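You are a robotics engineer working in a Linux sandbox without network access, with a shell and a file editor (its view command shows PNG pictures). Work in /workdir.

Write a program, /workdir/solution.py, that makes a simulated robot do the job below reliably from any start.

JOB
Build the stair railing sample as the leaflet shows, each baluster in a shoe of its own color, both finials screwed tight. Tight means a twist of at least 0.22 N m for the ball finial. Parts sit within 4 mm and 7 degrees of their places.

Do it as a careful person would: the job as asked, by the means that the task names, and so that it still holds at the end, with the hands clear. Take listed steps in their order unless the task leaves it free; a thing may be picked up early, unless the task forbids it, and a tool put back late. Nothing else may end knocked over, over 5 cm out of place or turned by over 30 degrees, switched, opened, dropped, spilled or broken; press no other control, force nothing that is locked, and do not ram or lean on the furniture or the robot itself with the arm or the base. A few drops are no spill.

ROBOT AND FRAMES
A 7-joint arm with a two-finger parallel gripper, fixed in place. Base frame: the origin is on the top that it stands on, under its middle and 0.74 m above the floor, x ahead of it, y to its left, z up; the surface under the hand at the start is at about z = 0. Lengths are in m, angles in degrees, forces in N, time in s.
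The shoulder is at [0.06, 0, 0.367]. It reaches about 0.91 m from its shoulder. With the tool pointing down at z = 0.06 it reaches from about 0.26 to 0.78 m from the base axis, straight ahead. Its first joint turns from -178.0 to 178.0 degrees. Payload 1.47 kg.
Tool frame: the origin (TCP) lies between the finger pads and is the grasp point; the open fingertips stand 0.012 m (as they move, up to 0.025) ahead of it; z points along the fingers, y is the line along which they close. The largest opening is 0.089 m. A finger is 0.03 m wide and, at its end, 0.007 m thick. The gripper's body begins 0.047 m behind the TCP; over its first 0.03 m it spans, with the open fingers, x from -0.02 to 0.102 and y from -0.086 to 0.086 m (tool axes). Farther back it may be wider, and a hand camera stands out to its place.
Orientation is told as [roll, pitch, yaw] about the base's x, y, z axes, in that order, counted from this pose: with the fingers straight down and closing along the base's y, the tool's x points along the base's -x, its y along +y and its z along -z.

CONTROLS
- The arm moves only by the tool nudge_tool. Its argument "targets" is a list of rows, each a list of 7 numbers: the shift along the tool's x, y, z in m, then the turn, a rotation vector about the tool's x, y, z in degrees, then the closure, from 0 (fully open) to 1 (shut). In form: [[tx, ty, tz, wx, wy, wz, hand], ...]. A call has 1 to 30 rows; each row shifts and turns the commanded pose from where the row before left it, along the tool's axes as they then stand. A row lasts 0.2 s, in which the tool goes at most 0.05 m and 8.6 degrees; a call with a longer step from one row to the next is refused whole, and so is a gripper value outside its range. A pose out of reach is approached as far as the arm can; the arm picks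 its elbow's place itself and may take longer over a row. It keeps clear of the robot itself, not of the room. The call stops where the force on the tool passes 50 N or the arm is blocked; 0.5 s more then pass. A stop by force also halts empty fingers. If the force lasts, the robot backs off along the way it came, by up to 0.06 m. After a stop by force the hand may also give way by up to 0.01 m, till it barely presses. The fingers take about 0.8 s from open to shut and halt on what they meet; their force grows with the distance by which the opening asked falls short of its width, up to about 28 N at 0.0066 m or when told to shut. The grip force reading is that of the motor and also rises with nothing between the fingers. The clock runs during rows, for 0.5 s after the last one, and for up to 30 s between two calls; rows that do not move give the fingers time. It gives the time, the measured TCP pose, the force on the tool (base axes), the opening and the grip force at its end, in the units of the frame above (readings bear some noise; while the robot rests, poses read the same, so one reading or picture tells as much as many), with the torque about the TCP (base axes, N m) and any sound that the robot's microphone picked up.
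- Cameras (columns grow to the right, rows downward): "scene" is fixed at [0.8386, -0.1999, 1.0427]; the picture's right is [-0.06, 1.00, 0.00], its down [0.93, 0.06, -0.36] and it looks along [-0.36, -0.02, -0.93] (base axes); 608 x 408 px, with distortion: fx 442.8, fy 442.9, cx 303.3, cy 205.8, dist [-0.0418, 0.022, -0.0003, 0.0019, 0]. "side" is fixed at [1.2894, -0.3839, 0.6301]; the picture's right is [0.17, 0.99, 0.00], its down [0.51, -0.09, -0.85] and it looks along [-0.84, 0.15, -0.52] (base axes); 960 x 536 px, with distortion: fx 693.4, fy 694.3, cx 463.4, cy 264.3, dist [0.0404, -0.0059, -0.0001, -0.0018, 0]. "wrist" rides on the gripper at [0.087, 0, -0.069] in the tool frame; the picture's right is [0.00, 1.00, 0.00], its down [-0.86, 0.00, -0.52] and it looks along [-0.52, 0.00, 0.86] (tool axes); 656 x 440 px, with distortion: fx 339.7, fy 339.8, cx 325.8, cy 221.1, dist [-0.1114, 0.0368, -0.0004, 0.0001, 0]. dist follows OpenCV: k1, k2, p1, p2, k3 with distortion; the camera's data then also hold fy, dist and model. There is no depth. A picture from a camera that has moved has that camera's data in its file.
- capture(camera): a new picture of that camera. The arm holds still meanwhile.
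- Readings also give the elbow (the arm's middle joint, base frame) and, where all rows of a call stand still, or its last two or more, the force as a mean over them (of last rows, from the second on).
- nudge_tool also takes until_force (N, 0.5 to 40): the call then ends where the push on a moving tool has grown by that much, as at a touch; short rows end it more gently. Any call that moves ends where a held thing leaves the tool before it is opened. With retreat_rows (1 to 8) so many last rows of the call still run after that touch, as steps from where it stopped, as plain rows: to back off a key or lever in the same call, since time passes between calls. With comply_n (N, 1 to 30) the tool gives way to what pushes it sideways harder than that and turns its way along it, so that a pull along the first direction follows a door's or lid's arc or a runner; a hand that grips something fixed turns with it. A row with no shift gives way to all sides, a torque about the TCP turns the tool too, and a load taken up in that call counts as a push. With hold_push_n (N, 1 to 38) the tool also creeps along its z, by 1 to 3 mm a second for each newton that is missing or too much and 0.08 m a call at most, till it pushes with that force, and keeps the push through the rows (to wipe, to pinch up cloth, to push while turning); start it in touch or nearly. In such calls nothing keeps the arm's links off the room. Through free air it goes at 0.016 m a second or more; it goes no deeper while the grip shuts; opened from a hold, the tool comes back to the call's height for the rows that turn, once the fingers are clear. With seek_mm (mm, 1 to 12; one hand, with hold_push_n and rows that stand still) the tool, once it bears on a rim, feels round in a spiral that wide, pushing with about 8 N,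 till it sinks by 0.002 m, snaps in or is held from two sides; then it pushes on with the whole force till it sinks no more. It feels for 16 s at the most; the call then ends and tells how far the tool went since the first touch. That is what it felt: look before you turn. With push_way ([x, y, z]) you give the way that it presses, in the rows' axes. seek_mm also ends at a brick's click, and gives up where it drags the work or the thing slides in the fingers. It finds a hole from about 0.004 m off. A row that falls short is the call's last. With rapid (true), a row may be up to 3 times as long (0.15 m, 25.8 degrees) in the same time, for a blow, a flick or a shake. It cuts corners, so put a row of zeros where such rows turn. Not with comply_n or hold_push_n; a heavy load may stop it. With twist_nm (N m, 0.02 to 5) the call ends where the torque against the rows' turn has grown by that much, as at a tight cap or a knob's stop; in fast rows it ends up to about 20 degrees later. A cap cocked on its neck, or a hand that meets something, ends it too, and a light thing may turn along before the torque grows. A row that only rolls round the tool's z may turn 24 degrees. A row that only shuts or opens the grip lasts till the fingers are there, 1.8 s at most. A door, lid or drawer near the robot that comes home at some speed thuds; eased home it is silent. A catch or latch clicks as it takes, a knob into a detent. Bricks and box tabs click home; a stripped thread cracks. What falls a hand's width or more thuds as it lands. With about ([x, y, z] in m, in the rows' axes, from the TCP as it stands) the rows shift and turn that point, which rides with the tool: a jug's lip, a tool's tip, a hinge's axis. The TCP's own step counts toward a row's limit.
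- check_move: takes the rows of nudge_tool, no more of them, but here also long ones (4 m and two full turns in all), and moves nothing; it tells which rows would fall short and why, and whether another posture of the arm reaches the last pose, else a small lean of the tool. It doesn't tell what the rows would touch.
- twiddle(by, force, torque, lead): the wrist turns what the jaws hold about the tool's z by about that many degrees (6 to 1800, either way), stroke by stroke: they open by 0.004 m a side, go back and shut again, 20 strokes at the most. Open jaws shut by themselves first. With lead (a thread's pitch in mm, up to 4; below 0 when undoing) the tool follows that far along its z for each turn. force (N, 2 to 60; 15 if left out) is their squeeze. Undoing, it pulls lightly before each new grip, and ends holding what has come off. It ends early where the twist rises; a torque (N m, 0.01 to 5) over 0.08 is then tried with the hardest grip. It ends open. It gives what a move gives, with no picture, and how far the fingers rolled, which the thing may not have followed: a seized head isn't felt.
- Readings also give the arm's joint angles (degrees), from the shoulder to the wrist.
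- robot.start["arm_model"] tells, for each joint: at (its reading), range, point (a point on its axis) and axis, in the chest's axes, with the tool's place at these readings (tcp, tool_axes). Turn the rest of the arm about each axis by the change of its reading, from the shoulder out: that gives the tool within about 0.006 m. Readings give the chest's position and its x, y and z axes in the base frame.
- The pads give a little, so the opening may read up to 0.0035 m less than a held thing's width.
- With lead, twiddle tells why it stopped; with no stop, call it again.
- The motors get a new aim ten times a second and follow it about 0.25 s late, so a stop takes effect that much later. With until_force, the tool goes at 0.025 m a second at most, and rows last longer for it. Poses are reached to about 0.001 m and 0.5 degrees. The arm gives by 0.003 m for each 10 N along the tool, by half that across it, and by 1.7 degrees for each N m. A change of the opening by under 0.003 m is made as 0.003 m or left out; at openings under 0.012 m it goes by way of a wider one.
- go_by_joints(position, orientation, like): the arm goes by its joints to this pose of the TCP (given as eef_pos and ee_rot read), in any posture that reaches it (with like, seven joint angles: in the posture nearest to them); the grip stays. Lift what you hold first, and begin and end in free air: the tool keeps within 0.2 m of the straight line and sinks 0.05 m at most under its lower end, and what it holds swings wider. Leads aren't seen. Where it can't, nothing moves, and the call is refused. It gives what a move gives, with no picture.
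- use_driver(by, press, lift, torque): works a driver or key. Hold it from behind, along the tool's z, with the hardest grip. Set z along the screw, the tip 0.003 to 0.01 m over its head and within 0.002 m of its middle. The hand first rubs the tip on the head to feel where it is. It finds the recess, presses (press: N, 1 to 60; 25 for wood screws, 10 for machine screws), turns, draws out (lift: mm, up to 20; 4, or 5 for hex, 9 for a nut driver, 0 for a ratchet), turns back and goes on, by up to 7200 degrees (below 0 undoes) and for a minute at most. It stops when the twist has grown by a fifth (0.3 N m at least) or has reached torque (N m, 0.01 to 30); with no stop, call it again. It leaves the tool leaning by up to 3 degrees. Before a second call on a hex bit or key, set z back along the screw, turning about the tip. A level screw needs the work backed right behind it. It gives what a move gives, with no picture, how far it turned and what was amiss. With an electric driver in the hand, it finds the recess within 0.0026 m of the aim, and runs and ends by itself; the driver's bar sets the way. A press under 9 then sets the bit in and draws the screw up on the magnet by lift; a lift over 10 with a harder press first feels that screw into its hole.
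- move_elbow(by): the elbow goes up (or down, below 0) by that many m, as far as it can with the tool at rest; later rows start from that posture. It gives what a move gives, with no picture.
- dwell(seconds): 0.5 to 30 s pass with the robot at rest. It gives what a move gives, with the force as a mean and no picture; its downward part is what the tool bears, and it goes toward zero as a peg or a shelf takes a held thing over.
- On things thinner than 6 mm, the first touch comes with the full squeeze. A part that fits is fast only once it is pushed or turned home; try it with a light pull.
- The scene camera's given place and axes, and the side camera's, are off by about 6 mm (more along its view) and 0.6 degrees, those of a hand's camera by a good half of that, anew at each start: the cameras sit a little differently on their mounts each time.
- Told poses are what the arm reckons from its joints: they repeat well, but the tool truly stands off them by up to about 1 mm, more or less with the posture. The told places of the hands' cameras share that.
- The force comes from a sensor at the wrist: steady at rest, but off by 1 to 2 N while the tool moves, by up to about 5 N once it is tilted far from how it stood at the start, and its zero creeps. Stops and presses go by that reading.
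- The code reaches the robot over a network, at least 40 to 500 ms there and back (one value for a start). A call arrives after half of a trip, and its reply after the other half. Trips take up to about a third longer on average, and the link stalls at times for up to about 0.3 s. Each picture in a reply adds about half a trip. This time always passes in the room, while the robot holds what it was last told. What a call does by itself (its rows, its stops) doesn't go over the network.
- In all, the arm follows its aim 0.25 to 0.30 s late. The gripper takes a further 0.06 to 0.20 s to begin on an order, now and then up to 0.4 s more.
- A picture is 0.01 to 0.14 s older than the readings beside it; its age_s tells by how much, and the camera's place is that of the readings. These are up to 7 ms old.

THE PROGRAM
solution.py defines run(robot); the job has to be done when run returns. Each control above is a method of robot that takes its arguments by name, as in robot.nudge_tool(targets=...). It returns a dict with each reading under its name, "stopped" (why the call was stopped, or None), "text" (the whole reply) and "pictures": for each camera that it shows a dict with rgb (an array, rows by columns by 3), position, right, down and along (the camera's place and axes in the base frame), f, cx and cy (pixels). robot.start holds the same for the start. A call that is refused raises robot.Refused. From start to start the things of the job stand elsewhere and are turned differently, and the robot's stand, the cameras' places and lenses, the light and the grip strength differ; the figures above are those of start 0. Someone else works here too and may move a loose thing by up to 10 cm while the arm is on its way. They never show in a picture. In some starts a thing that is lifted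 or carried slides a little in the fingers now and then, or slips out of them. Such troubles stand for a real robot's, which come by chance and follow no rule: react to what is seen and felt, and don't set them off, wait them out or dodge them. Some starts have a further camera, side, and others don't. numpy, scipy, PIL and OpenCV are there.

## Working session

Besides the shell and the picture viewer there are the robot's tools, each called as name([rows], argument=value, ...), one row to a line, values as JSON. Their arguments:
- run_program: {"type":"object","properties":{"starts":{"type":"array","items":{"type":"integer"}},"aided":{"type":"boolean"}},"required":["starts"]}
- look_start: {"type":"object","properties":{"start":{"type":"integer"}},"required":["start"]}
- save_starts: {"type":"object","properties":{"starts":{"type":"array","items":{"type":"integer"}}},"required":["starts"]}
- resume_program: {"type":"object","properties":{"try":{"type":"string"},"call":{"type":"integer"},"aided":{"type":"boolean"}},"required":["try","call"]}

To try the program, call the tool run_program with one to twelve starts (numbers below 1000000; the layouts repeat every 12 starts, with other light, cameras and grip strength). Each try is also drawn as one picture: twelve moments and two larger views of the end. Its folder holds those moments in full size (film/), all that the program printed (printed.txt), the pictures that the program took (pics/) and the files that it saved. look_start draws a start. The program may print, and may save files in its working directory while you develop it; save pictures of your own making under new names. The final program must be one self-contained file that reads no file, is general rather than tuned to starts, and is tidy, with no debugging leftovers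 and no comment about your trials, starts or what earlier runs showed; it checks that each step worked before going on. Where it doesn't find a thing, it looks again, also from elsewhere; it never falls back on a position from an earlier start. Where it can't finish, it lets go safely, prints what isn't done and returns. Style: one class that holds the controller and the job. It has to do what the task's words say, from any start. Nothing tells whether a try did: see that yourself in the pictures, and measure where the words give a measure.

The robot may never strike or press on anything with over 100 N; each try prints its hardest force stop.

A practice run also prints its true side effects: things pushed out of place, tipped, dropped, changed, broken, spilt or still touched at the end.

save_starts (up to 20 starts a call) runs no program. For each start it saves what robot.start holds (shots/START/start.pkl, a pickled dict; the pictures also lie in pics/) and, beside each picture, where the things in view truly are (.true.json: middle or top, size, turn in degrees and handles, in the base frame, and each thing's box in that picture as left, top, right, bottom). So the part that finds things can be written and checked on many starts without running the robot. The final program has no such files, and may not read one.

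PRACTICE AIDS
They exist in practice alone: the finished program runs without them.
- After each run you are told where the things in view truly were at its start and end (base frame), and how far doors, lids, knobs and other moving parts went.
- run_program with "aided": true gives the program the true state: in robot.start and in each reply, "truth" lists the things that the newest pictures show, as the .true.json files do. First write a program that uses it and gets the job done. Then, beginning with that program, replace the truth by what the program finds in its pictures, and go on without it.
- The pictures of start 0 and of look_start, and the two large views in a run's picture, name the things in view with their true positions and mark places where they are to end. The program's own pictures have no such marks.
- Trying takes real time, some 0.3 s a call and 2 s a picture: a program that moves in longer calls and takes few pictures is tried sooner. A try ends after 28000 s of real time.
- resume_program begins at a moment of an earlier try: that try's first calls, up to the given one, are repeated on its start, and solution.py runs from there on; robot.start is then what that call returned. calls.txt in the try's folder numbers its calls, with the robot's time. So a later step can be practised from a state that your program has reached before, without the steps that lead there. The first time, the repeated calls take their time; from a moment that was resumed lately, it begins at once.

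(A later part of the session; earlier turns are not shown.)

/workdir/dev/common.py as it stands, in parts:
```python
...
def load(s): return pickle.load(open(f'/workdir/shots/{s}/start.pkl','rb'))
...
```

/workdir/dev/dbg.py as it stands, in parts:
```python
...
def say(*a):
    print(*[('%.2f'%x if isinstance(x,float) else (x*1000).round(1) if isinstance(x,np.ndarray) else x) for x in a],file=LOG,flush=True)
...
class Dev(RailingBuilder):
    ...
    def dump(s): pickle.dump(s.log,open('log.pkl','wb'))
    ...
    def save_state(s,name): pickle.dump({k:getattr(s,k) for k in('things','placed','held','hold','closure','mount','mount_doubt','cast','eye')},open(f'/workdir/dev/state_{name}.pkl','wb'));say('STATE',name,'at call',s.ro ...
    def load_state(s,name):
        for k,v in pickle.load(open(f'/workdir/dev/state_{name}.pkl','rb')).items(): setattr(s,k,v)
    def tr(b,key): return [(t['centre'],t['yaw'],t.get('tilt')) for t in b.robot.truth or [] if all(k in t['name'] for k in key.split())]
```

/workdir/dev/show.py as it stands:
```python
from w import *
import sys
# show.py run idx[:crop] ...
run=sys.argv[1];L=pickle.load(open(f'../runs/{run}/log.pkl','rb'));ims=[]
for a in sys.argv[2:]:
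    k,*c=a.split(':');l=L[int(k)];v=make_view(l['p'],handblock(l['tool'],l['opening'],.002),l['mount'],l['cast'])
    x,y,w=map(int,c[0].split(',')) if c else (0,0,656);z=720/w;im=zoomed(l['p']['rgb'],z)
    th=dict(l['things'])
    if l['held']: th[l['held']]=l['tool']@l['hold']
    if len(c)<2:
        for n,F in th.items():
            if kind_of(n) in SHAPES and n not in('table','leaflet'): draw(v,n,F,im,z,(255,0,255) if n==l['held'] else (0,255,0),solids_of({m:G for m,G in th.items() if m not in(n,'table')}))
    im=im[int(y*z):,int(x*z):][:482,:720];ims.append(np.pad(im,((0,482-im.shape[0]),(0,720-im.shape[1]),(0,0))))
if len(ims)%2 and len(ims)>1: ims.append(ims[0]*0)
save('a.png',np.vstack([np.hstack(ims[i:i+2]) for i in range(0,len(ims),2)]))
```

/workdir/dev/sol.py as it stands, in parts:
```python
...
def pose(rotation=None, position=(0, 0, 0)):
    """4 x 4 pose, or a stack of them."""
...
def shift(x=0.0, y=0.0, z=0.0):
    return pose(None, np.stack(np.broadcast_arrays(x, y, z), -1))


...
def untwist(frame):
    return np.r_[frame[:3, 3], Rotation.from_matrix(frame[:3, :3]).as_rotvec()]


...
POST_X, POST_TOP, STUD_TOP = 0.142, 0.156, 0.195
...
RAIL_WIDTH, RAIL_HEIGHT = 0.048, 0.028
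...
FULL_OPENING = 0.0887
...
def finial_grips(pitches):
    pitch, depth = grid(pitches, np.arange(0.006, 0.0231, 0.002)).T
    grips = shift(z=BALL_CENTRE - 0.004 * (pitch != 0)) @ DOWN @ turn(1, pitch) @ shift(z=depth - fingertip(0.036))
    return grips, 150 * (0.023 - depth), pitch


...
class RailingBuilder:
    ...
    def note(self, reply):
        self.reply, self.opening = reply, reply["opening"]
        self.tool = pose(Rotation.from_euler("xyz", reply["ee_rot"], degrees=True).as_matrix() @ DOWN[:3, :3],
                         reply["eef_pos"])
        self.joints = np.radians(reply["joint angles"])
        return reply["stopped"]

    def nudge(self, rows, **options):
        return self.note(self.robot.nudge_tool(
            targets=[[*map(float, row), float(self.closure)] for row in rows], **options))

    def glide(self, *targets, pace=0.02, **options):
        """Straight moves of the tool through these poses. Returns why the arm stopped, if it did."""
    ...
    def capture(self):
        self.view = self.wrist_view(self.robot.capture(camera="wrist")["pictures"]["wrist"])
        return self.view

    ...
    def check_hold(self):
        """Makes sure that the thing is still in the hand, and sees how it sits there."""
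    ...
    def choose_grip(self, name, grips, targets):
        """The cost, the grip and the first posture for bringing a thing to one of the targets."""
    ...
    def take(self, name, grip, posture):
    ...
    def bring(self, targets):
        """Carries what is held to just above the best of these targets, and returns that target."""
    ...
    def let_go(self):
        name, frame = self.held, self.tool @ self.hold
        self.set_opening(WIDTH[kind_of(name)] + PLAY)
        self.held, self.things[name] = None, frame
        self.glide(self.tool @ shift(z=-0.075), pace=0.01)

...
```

```bash
cd /workdir; grep -E "REFUSED|\*|^[a-zA-Z]|seek|force': (6).*stopped" runs/017_start2/log.txt | grep -v -E "hold " | sed 's/stopped in row.*asked.*/STOP/' | cut -c1-230
```

```text
* grip black bar 10.81 40.00 3.40 4.49
* seen 0.89 [-1.1  0.  -0.9  0.   4.8  0. ]
* gripped [ 0.2  0.6 -0.5 -2.3  1.7 -2.8]
tread 1.31 [-0.1  0.1  0.6  1.5 -0.7  0. ]
short [ 0.  -0.7 -0.5 -5.  -1.3  4.3]
after [([0.519, -0.23, 0.037], 137.0, 0), ([0.519, -0.23, 0.088], 137.0, 0)]
* slide [    0.    -60.      0.     -0.     -0.  -1570.8] 0.00 14.10
* seen 1.51 [ 1.7  0.2  0.   0.   0.  -3.3]
* slid None
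* grip gold bar 9.14 25.00 2.40 3.54
* seen 1.35 [ 0.1  0.  -1.9 -0.1  5.8  0. ]
* gripped [ 0.6  0.1 -1.4 -3.9  1.9  0.8]
tread 1.03 [ 0.3  0.5  0.  -2.7 -1.5 -0.2]
  #66 nud t340 p[0.4926, -0.175, 0.1747] r[0.2, 64.6, 47.2] F[-0.6, -0.3, -2.6] M[-0.15, -0.17, 0.19] op0.0127 {'until_force': 6} STOP
short [ 1.5 -1.2 18.3 -2.4 -0.9 -7.4]
  #67 nud t358 p[0.49, -0.1792, 0.1581] r[-0.5, 64.5, 45.8] F[0.8, 1.1, 5.2] M[-0.07, -0.17, 0.22] op0.0127 {'hold_push_n': 8, 'seek_mm': 5, 'push_way': [-0.9033352928633006, -0.0014972630304528889, 0.4289325201835277]} 
short [  0.    3.1   1.5  -4.1   4.4 -20.8]
after [([0.478, -0.193, 0.037], -133.0, 0), ([0.478, -0.193, 0.088], 137.0, 180)]
* grip silver bar 8.66 25.00 2.40 3.59
* seen 1.20 [ 0.2  0.  -0.5 -0.1  9.9  0. ]
* gripped [  0.7  -2.   -0.3  -7.7  -1.8 -14.6]
tread 1.00 [ 0.4  0.4 -0.1 -3.6  3.9  1.7]
  #94 nud t395 p[0.4488, -0.1374, 0.1583] r[-2.9, 65.1, 45.1] F[-1.4, 0.5, -0.6] M[-0.1, 0.01, 0.18] op0.0127 {'until_force': 6} STOP
short [-0.5  3.1  2.   4.1  0.8  6.2]
after [([0.437, -0.155, 0.037], 137.0, 0), ([0.437, -0.155, 0.088], 137.0, 180)]
* grip copper bar inf -15.00 7.77 inf
* slide [-90.  -0.   0.  -0.   0.  -0.] 0.00 9.14
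* seen 1.75 [-3.3  0.4 -0.   0.   0.  -0.4]
* slid None
* grip copper bar 9.47 25.00 2.40 3.79
* seen 1.34 [ 0.6  0.  -1.3 -0.1  9.8  0. ]
* gripped [-0.1 -0.8 -0.1 -9.3 -1.7 -3.6]
tread 0.71 [ 0.2  0.7 -0.  -1.8  3.1  3.2]
  #137 nud t455 p[0.41, -0.0987, 0.1822] r[-1.4, 65.3, 46.8] F[-1.4, 0.5, -2.9] M[-0.04, -0.06, 0.19] op0.0127 {'until_force': 6} STOP
short [-0.1  0.5 25.2  5.4 -0.1  4.4]
  #138 nud t458 p[0.4113, -0.0985, 0.1593] r[-1.1, 65.8, 47.0] F[-1.7, 0.7, -0.6] M[-0.06, 0.07, 0.16] op0.0127 {'hold_push_n': 8, 'seek_mm': 5, 'push_way': [-0.9085081775267215, 0.010209402791235722, 0.41774233620944035]} stopped
short [-0.5  1.   2.3 14.1 -2.4  3.2]
after [([0.395, -0.117, 0.037], 47.0, 0), ([0.396, -0.117, 0.088], 138.0, 180)]
STATE c at call 141
* grip rail 6.22 0.00 0.00 3.56
* seen 1.39 [-0.3  0.5  0.   0.   0.   5.7]
* gripped [ 0.4  0.6 -0.8  3.5  5.2  5.8]
tread 0.00 [ 0. -0.  0.  0.  0.  0.]
STATE d at call 162
  #166 nud t494 p[0.4571, -0.1732, 0.2028] r[0.2, 0.0, 137.4] F[0.4, -0.4, -1.8] M[0.0, -0.05, 0.0] op0.0480 {'until_force': 6} STOP
short [-1.   0.4 19.7 -0.   5.2 -2.9]
```

```bash
cd /workdir; tail -14 runs/017_start2/log.txt | cut -c1-170; sed -n '/#6[4-8] /p;/#13[5-9] /p' runs/017_start2/log.txt | cut -c1-150; grep -A1 "seek_mm" runs/017_start2/log.txt | grep TEXT | cut -c1-400; cd dev; python3 - <<'E'
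from common import *
L=pickle.load(open('../runs/017_start2/log.pkl','rb'));print(len(L))
import glob
print(sorted(glob.glob('../runs/017_start2/pics/*side*'))[-2:])
E
```

```text
  pic 30
* hold 0.38 [ 1.1 -0.3  1.8  0.2 -4.7 -5.8]
  #160 nud t487 p[0.457, -0.1732, 0.2328] r[0.2, -0.4, 137.5] F[-0.3, 0.1, -2.8] M[0.0, -0.06, 0.0] op0.0480  
  #161 nud t488 p[0.4572, -0.173, 0.2328] r[0.2, -0.4, 137.5] F[-0.3, 0.1, -2.6] M[0.0, -0.05, 0.0] op0.0480  
  pic 31
* hold 0.37 [ 1.1 -0.6  1.4  0.6 -8.6 -4.9]
tread 0.00 [ 0. -0.  0.  0.  0.  0.]
STATE d at call 162
  #163 nud t490 p[0.4575, -0.1728, 0.2262] r[0.1, 0.1, 137.5] F[-0.2, 0.0, -2.6] M[0.01, -0.05, 0.0] op0.0480  
  #164 nud t491 p[0.4576, -0.1729, 0.2263] r[0.1, -0.4, 138.0] F[-0.2, 0.1, -2.7] M[0.0, -0.04, 0.0] op0.0480  
  #165 nud t492 p[0.4575, -0.1729, 0.2263] r[0.2, -0.4, 137.5] F[-0.2, -0.1, -2.7] M[0.03, -0.03, 0.0] op0.0480  
  #166 nud t494 p[0.4571, -0.1732, 0.2028] r[0.2, 0.0, 137.4] F[0.4, -0.4, -1.8] M[0.0, -0.05, 0.0] op0.0480 {'until_force': 6} stopped in row 10: the force on the tool c
     TEXT stopped in row 10: the force on the tool changed by as much as was asked; the commanded pose now lies on the row's line, as far along as the tool got
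short [-1.   0.4 19.7 -0.   5.2 -2.9]
  #64 nud t336 p[0.4916, -0.1753, 0.197] r[-0.4, 64.7, 47.2] F[-1.4, 0.7, -2.9] M[-0.06, -0.06, 0.2] op0.0127  
  #65 nud t338 p[0.4917, -0.1752, 0.1969] r[-0.4, 64.7, 47.2] F[-1.1, 0.5, -2.9] M[-0.05, -0.04, 0.16] op0.0127  
  #66 nud t340 p[0.4926, -0.175, 0.1747] r[0.2, 64.6, 47.2] F[-0.6, -0.3, -2.6] M[-0.15, -0.17, 0.19] op0.0127 {'until_force': 6} stopped in row 11: t
  #67 nud t358 p[0.49, -0.1792, 0.1581] r[-0.5, 64.5, 45.8] F[0.8, 1.1, 5.2] M[-0.07, -0.17, 0.22] op0.0127 {'hold_push_n': 8, 'seek_mm': 5, 'push_way
  #68 nud t360 p[0.4899, -0.1792, 0.158] r[-0.5, 64.5, 45.8] F[-1.4, 0.3, -0.7] M[-0.09, 0.0, 0.17] op0.0283  
  #135 nud t451 p[0.4107, -0.0986, 0.198] r[-1.5, 65.0, 46.2] F[-1.4, 0.6, -3.0] M[-0.06, -0.05, 0.2] op0.0127  
  #136 nud t452 p[0.4107, -0.0987, 0.198] r[-1.6, 65.0, 46.2] F[-1.5, 0.6, -2.9] M[-0.05, -0.06, 0.21] op0.0127  
  #137 nud t455 p[0.41, -0.0987, 0.1822] r[-1.4, 65.3, 46.8] F[-1.4, 0.5, -2.9] M[-0.04, -0.06, 0.19] op0.0127 {'until_force': 6} stopped in row 8: th
  #138 nud t458 p[0.4113, -0.0985, 0.1593] r[-1.1, 65.8, 47.0] F[-1.7, 0.7, -0.6] M[-0.06, 0.07, 0.16] op0.0127 {'hold_push_n': 8, 'seek_mm': 5, 'push
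  #139 nud t459 p[0.4113, -0.0984, 0.1593] r[-1.1, 65.8, 47.0] F[-1.4, 0.6, -0.4] M[-0.08, -0.04, 0.2] op0.0283  
     TEXT the tool went since the first touch: [-0.0027, -0.0048, -0.0013]
     TEXT the tool went since the first touch: [0.0007, 0.0002, -0.0228] | stopped in row 2: it sank and bears again, or is held from two sides; the commanded pose is now the measured one
32
['../runs/017_start2/pics/340_side.json', '../runs/017_start2/pics/340_side.png']
```

View /workdir/out/side.png

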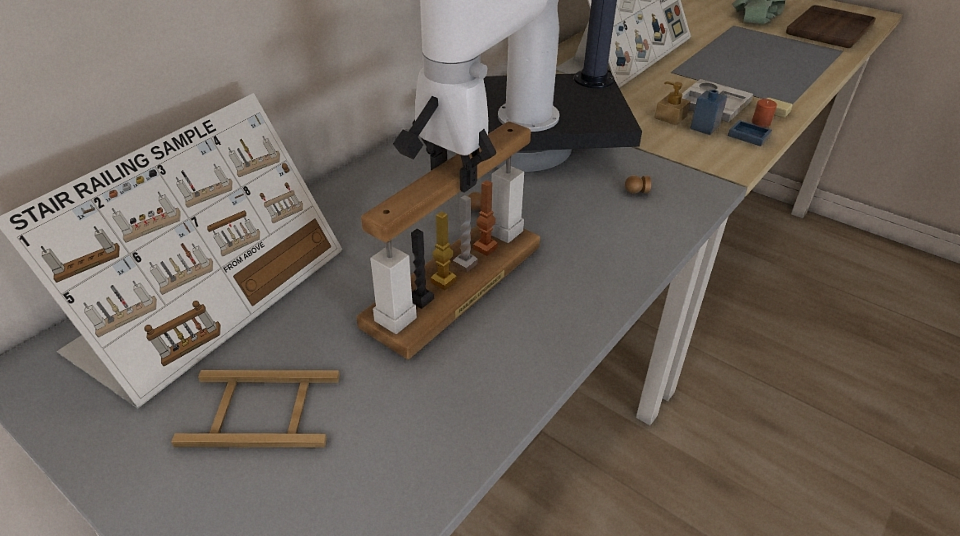

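```bash
cd /workdir/dev; tail -2 ../runs/017_start2/calls.txt
cat > ../solution.py <<'E'
import sys;sys.path.insert(0,'/workdir/dev')
from dbg import *
import traceback
def run(robot):
    b=Dev(robot);b.load_state('d');Z=[np.zeros(6)]
    try:
        T=b.things['tread'];P=T@shift(z=POST_TOP)
        e=lambda:untwist(inv(P)@b.tool@b.hold)[:3]
        b.nudge(Z*10,hold_push_n=10,comply_n=2);say('short',e())
        b.nudge(Z*10,hold_push_n=10,comply_n=2);say('short',e())
        if e()[2]>.002: b.nudge(Z*2,hold_push_n=10,seek_mm=3);say('short',e())
        b.let_go();b.things['rail']=P;b.capture();say(b.tr('handrail'))
        b.save_state('e')
        n='first finial';spot=b.things[n][:3,3]*[1,1,0]
        n='second finial';spot=b.things[n][:3,3]*[1,1,0]
        cost,g,q=b.choose_grip(n,finial_grips(np.arange(-120,121,5)),pose(None,spot));b.take(n,g,q)
        G=b.bring(pose(None,spot));b.check_hold();goal=G@inv(b.hold)
        b.glide(shift(z=-.003)@goal,pace=.003,until_force=3);say('short',untwist(inv(G)@b.tool@b.hold));b.let_go();b.capture();say(b.tr('finial'))
        b.things[n]=G;b.save_state('f')
        P=T@shift(POST_X,0,POST_TOP+RAIL_HEIGHT)
        cost,g,q=b.choose_grip(n,finial_grips([0]),P);b.take(n,g,q)
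        G=b.bring(P);b.check_hold();goal=G@inv(b.hold)
        b.glide(shift(z=-.003)@goal,pace=.002,until_force=3);say('short',untwist(inv(G)@b.tool@b.hold));b.capture()
        b.save_state('g')
    except Exception as e: print(traceback.format_exc()[-500:])
    finally: b.dump()
E
```

```text
302 491.6 s nudge_tool
303 494.4 s nudge_tool
```

resume_program(try="017_start2", call=303, aided=true)

```text
start 2: the program ran to its end; ended at 582 s after 60 calls; force stops 0; side effects: finial is still touched; picture: runs/018_start2/film.png
truly, at the start (base frame, m): black baluster shoe middle [0.299, 0.154, 0.01], turned -21.0 degrees; black twisted baluster middle [0.671, -0.425, 0.018], turned 175.0 degrees; gold baluster shoe middle [0.373, 0.099, 0.01], turned -49.0 degrees; gold knuckle baluster middle [0.723, -0.429, 0.018], turned 175.0 degrees; silver baluster shoe middle [0.334, 0.017, 0.01], turned -114.0 degrees; silver twisted baluster middle [0.775, -0.433, 0.018], turned 175.0 degrees; copper baluster shoe middle [0.249, 0.087, 0.01], turned 72.0 degrees; copper knuckle baluster middle [0.62, -0.421, 0.018], turned 175.0 degrees; oak handrail middle [0.551, -0.017, 0.014], turned -57.0 degrees; ball finial middle [0.198, 0.203, 0.018], turned 89.0 degrees; ball finial middle [0.236, -0.116, 0.018], turned 75.0 degrees; stair tread middle [0.457, -0.174, 0.098], turned 137.0 degrees
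truly, at the end (base frame, m): black baluster shoe middle [0.519, -0.231, 0.037], turned 137.0 degrees; black twisted baluster middle [0.519, -0.231, 0.088], turned 137.0 degrees; gold baluster shoe middle [0.478, -0.193, 0.037], turned -133.0 degrees; gold knuckle baluster middle [0.478, -0.193, 0.088], turned 137.0 degrees; silver baluster shoe middle [0.436, -0.155, 0.037], turned 137.0 degrees; silver twisted baluster middle [0.437, -0.155, 0.088], turned 137.0 degrees; copper baluster shoe middle [0.395, -0.117, 0.037], turned 47.0 degrees; copper knuckle baluster middle [0.396, -0.117, 0.088], turned 138.0 degrees; oak handrail middle [0.457, -0.174, 0.17], turned -43.0 degrees; ball finial middle [0.198, 0.203, 0.018], turned 89.0 degrees; ball finial middle [0.353, -0.078, 0.215], turned 152.0 degrees; stair tread middle [0.457, -0.174, 0.098], turned 137.0 degrees
```

```bash
cd /workdir; grep -E "REFUSED|\*|^[a-zA-Z\[]|seek|hold_push|TEXT|pic|stopped" runs/018_start2/log.txt | grep -v "TEXT stopped" | sed 's/stopped in row.*asked.*/STOP/' | cut -c1-200
```

```text
  pic 0
  #1 nud t497 p[0.4572, -0.1733, 0.2029] r[0.2, 0.0, 137.4] F[-1.7, 1.7, 7.3] M[-0.13, -0.15, 0.02] op0.0480 {'hold_push_n': 10, 'comply_n': 2} 
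short [-0.3  0.4 19.8]
  #2 nud t500 p[0.4572, -0.1733, 0.2029] r[0.2, 0.0, 137.4] F[-1.6, 1.6, 7.1] M[-0.1, -0.12, -0.01] op0.0480 {'hold_push_n': 10, 'comply_n': 2} 
short [-0.3  0.4 19.8]
  #3 nud t507 p[0.457, -0.174, 0.1829] r[-0.1, -2.5, 137.1] F[0.6, -0.3, -2.7] M[0.0, -0.07, 0.06] op0.0480 {'hold_push_n': 10, 'seek_mm': 3} stopped in row 2: it sank and bears again, or is held from
     TEXT the tool went since the first touch: [-0.0002, -0.0008, -0.0199] | stopped in row 2: it sank and bears again, or is held from two sides; the commanded pose is now the measured one
short [ 0.6  0.9 -0.2]
  pic 1
[([0.457, -0.174, 0.17], -43.0, 0)]
STATE e at call 6
* grip second finial 9.50 45.00 2.55 3.99
     TEXT POSTURE OFF [ 0. -4.  1.  0. -2. -3.  2.]
  pic 2
* seen 0.99 [-0.   0.1  0.5 -1.2  0.  -0. ]
  pic 3
* gripped [ 1.5 -0.1 -1.3  0.9  5.2  4.7]
  pic 4
* hold 0.58 [-0.7  0.3  1.7 -0.4 -4.4  0.1]
  pic 5
* hold 0.71 [-0.7  0.1  2.  -0.2 -5.   0.1]
  pic 6
* hold 0.64 [-0.3  0.3  1.9 -0.5 -3.   0.1]
  #30 nud t542 p[0.247, -0.1071, 0.0379] r[0.7, 44.9, -74.1] F[-0.1, -0.6, 0.7] M[0.01, -0.07, -0.03] op0.0355 {'until_force': 3} STOP
short [1.4 1.2 2.  4.7 3.6 4.4]
  pic 7
[([0.198, 0.203, 0.018], 89.0, 88), ([0.236, -0.116, 0.018], 75.0, 88)]
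STATE f at call 33
* grip second finial 9.08 0.00 0.15 5.54
     TEXT POSTURE OFF [ 0.  1.  0.  0.  3. -0. -2.]
     TEXT POSTURE OFF [ 0. -0.  1.  1.  5.  0. -4.]
     TEXT POSTURE OFF [ 0. -3. -0.  0. -1.  3.  1.]
  pic 8
* seen 0.96 [0.8 0.4 0.  0.  0.  1.2]
  pic 9
* gripped [ -0.1   0.3   0.2  -0.  -10.5   0.7]
  pic 10
* hold 0.95 [-0.1 -0.1  0.1 -0.2  0.1  0. ]
  pic 11
* hold 0.77 [ 0.3  0.   0.1 -0.1  2.9  0. ]
  pic 12
* hold 0.60 [ 0.  -0.   0.3  0.1  1.2  0. ]
  #58 nud t582 p[0.3522, -0.0772, 0.2228] r[0.0, 0.8, -42.9] F[-0.3, 0.0, 0.6] M[0.01, -0.07, 0.01] op0.0341 {'until_force': 3} STOP
short [ 0.7  0.1  7.4 -0.9 -3.4 -3. ]
  pic 13
STATE g at call 59
```

```bash
cd /workdir/dev; tail -1 ../runs/018_start2/calls.txt; python3 show.py 018_start2 3 6 9 12
cat > ../solution.py <<'E'
import sys;sys.path.insert(0,'/workdir/dev')
from dbg import *
import traceback
def run(robot):
    b=Dev(robot);b.load_state('g');Z=[np.zeros(6)]
    try:
        for k in range(8):
            r=b.robot.twiddle(by=360,force=15,torque=.33,lead=1.25);b.note(r);b.closure=1-b.opening/FULL_OPENING;b.capture();say('truth',b.tr('finial'))
            if k==0: print(r['text'])
            if 'twist' in r['text'].split('stopped')[-1] and r['stopped']: break
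    except Exception as e: print(traceback.format_exc()[-500:])
    finally: b.dump()
E
```

```text
363 582.1 s capture
```

View /workdir/out/a.png

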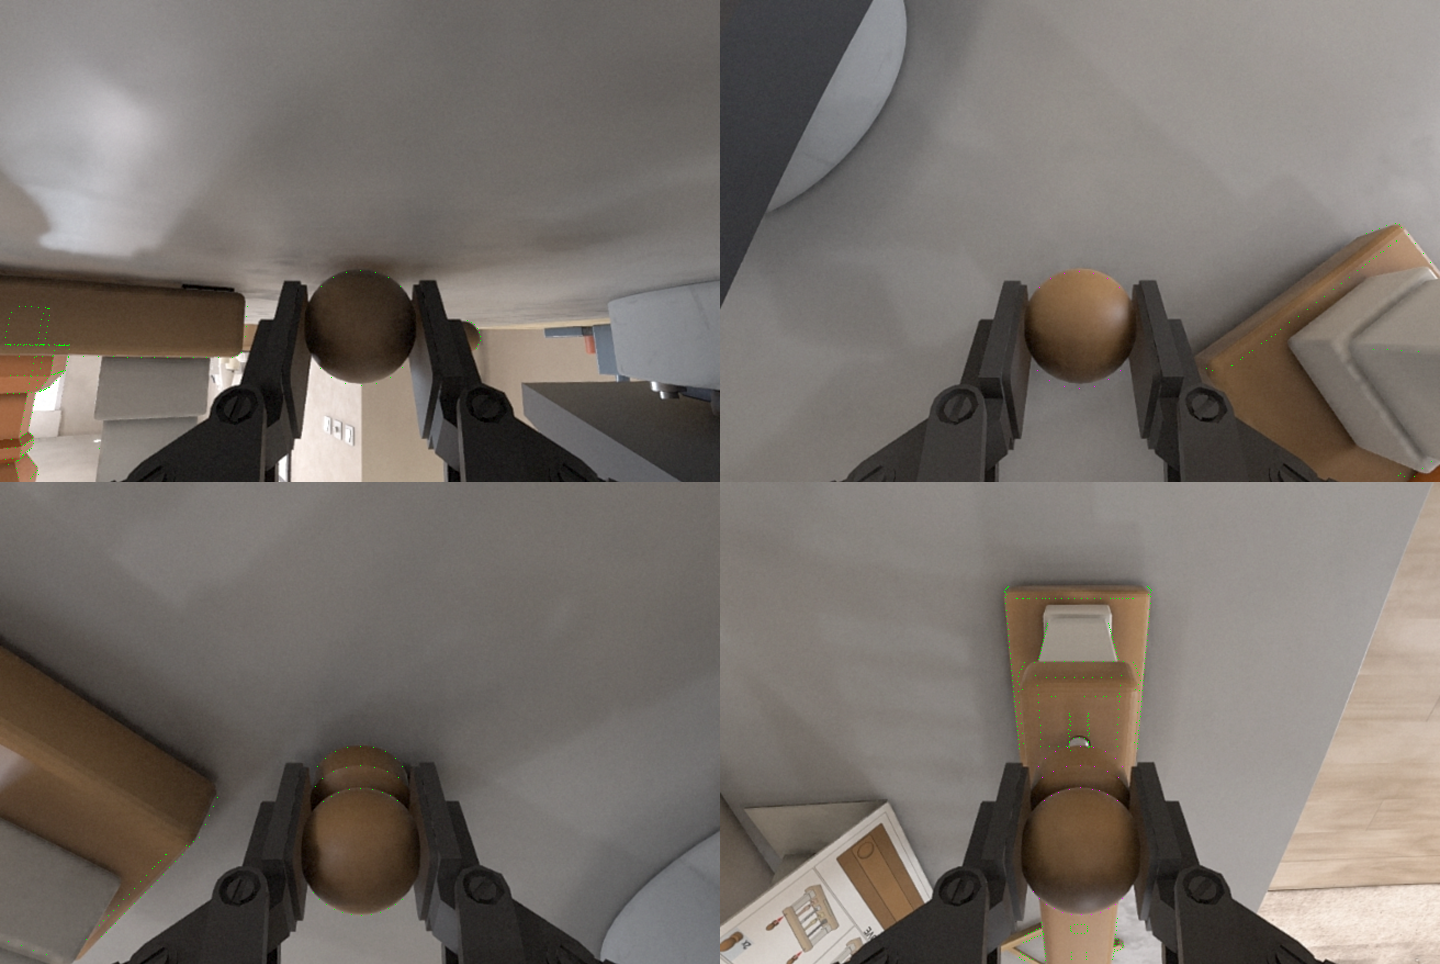

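resume_program(try="018_start2", call=363, aided=true)

```text
start 2: the program ran to its end; ended at 770 s after 14 calls; force stops 0; side effects: none; picture: runs/019_start2/film.png
truly, at the start (base frame, m): black baluster shoe middle [0.299, 0.154, 0.01], turned -21.0 degrees; black twisted baluster middle [0.671, -0.425, 0.018], turned 175.0 degrees; gold baluster shoe middle [0.373, 0.099, 0.01], turned -49.0 degrees; gold knuckle baluster middle [0.723, -0.429, 0.018], turned 175.0 degrees; silver baluster shoe middle [0.334, 0.017, 0.01], turned -114.0 degrees; silver twisted baluster middle [0.775, -0.433, 0.018], turned 175.0 degrees; copper baluster shoe middle [0.249, 0.087, 0.01], turned 72.0 degrees; copper knuckle baluster middle [0.62, -0.421, 0.018], turned 175.0 degrees; oak handrail middle [0.551, -0.017, 0.014], turned -57.0 degrees; ball finial middle [0.198, 0.203, 0.018], turned 89.0 degrees; ball finial middle [0.236, -0.116, 0.018], turned 75.0 degrees; stair tread middle [0.457, -0.174, 0.098], turned 137.0 degrees
truly, at the end (base frame, m): black baluster shoe middle [0.519, -0.231, 0.037], turned 137.0 degrees; black twisted baluster middle [0.519, -0.231, 0.088], turned 137.0 degrees; gold baluster shoe middle [0.478, -0.193, 0.037], turned -133.0 degrees; gold knuckle baluster middle [0.478, -0.193, 0.088], turned 137.0 degrees; silver baluster shoe middle [0.436, -0.155, 0.037], turned 137.0 degrees; silver twisted baluster middle [0.437, -0.155, 0.088], turned 137.0 degrees; copper baluster shoe middle [0.395, -0.117, 0.037], turned 47.0 degrees; copper knuckle baluster middle [0.396, -0.117, 0.088], turned 138.0 degrees; oak handrail middle [0.457, -0.174, 0.17], turned -43.0 degrees; ball finial middle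 [0.198, 0.203, 0.018], turned 89.0 degrees; ball finial middle [0.353, -0.078, 0.208], turned 144.0 degrees; stair tread middle [0.457, -0.174, 0.098], turned 137.0 degrees
time_s: 602.2
eef_pos: [0.3526, -0.0777, 0.2213]
ee_rot: [-0.5, -0.2, 137.0]
contact_force: [0.0, 0.0, 0.2]
mean force: [-0.24, -0.05, 0.07]
moment: [0.01, -0.01, 0.0]
opening: 0.0509
finger_force: 0.0
joint angles: [52.8, 67.8, -102.2, 138.1, -113.5, -81.8, 137.0]
elbow: [0.262, 0.1821, 0.4882]
chest position: [0.0, -0.0, 0.367]
chest axes: [[1.0, 0.0, 0.0], [0.0, 1.0, 0.0], [0.0, 0.0, 1.0]]
fingers rolled: 360.0
strokes: 3
```

```bash
cd /workdir; grep -v "pic " runs/019_start2/log.txt | sed "s/{'by.*25}//" | cut -c1-260
```

```text
  #1 twi t602 p[0.3526, -0.0777, 0.2213] r[-0.5, -0.2, 137.0] F[0.0, 0.0, 0.2] M[0.01, -0.01, 0.0] op0.0509  
     TEXT fingers rolled: 360.0 | strokes: 3
truth [([0.198, 0.203, 0.018], 89.0, 88), ([0.353, -0.078, 0.214], 152.0, 0)]
  #3 twi t631 p[0.3529, -0.0779, 0.2194] r[-0.8, -0.2, 136.8] F[-0.2, 0.2, 0.0] M[-0.01, -0.03, -0.01] op0.0509  
     TEXT fingers rolled: 360.0 | strokes: 3
truth [([0.198, 0.203, 0.018], 89.0, 88), ([0.353, -0.078, 0.213], 152.0, 0)]
  #5 twi t661 p[0.3528, -0.0777, 0.2187] r[-0.4, -0.1, 136.8] F[-0.1, -0.1, 0.1] M[0.04, -0.03, 0.0] op0.0509  
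     TEXT fingers rolled: 360.0 | strokes: 3
truth [([0.198, 0.203, 0.018], 89.0, 88), ([0.353, -0.078, 0.211], 152.0, 0)]
  #7 twi t690 p[0.3528, -0.0779, 0.2177] r[-0.2, 0.1, 136.5] F[-0.6, 0.0, 0.1] M[0.01, -0.1, -0.01] op0.0509  
     TEXT fingers rolled: 360.0 | strokes: 3
truth [([0.198, 0.203, 0.018], 89.0, 88), ([0.353, -0.078, 0.21], 152.0, 0)]
  #9 twi t720 p[0.3525, -0.0777, 0.2163] r[0.0, 0.3, 136.6] F[-0.4, -0.2, 0.1] M[0.04, -0.07, -0.01] op0.0509  
     TEXT fingers rolled: 360.0 | strokes: 3
truth [([0.198, 0.203, 0.018], 89.0, 88), ([0.353, -0.078, 0.209], 152.0, 0)]
  #11 twi t749 p[0.353, -0.0779, 0.2155] r[0.2, 0.6, 136.3] F[-0.3, 0.0, 0.1] M[0.01, -0.07, 0.0] op0.0509  
     TEXT fingers rolled: 360.0 | strokes: 3
truth [([0.198, 0.203, 0.018], 89.0, 88), ([0.353, -0.078, 0.208], 152.0, 0)]
  #13 twi t770 p[0.3531, -0.0781, 0.2153] r[-0.1, -0.4, -51.4] F[-0.2, -0.1, 0.1] M[0.03, -0.05, 0.0] op0.0509  the twist at the wrist rose to the torque asked for
     TEXT fingers rolled: 1.0 | strokes: 2 | stopped: the twist at the wrist rose to the torque asked for
truth [([0.198, 0.203, 0.018], 89.0, 88), ([0.353, -0.078, 0.208], 144.0, 0)]
```

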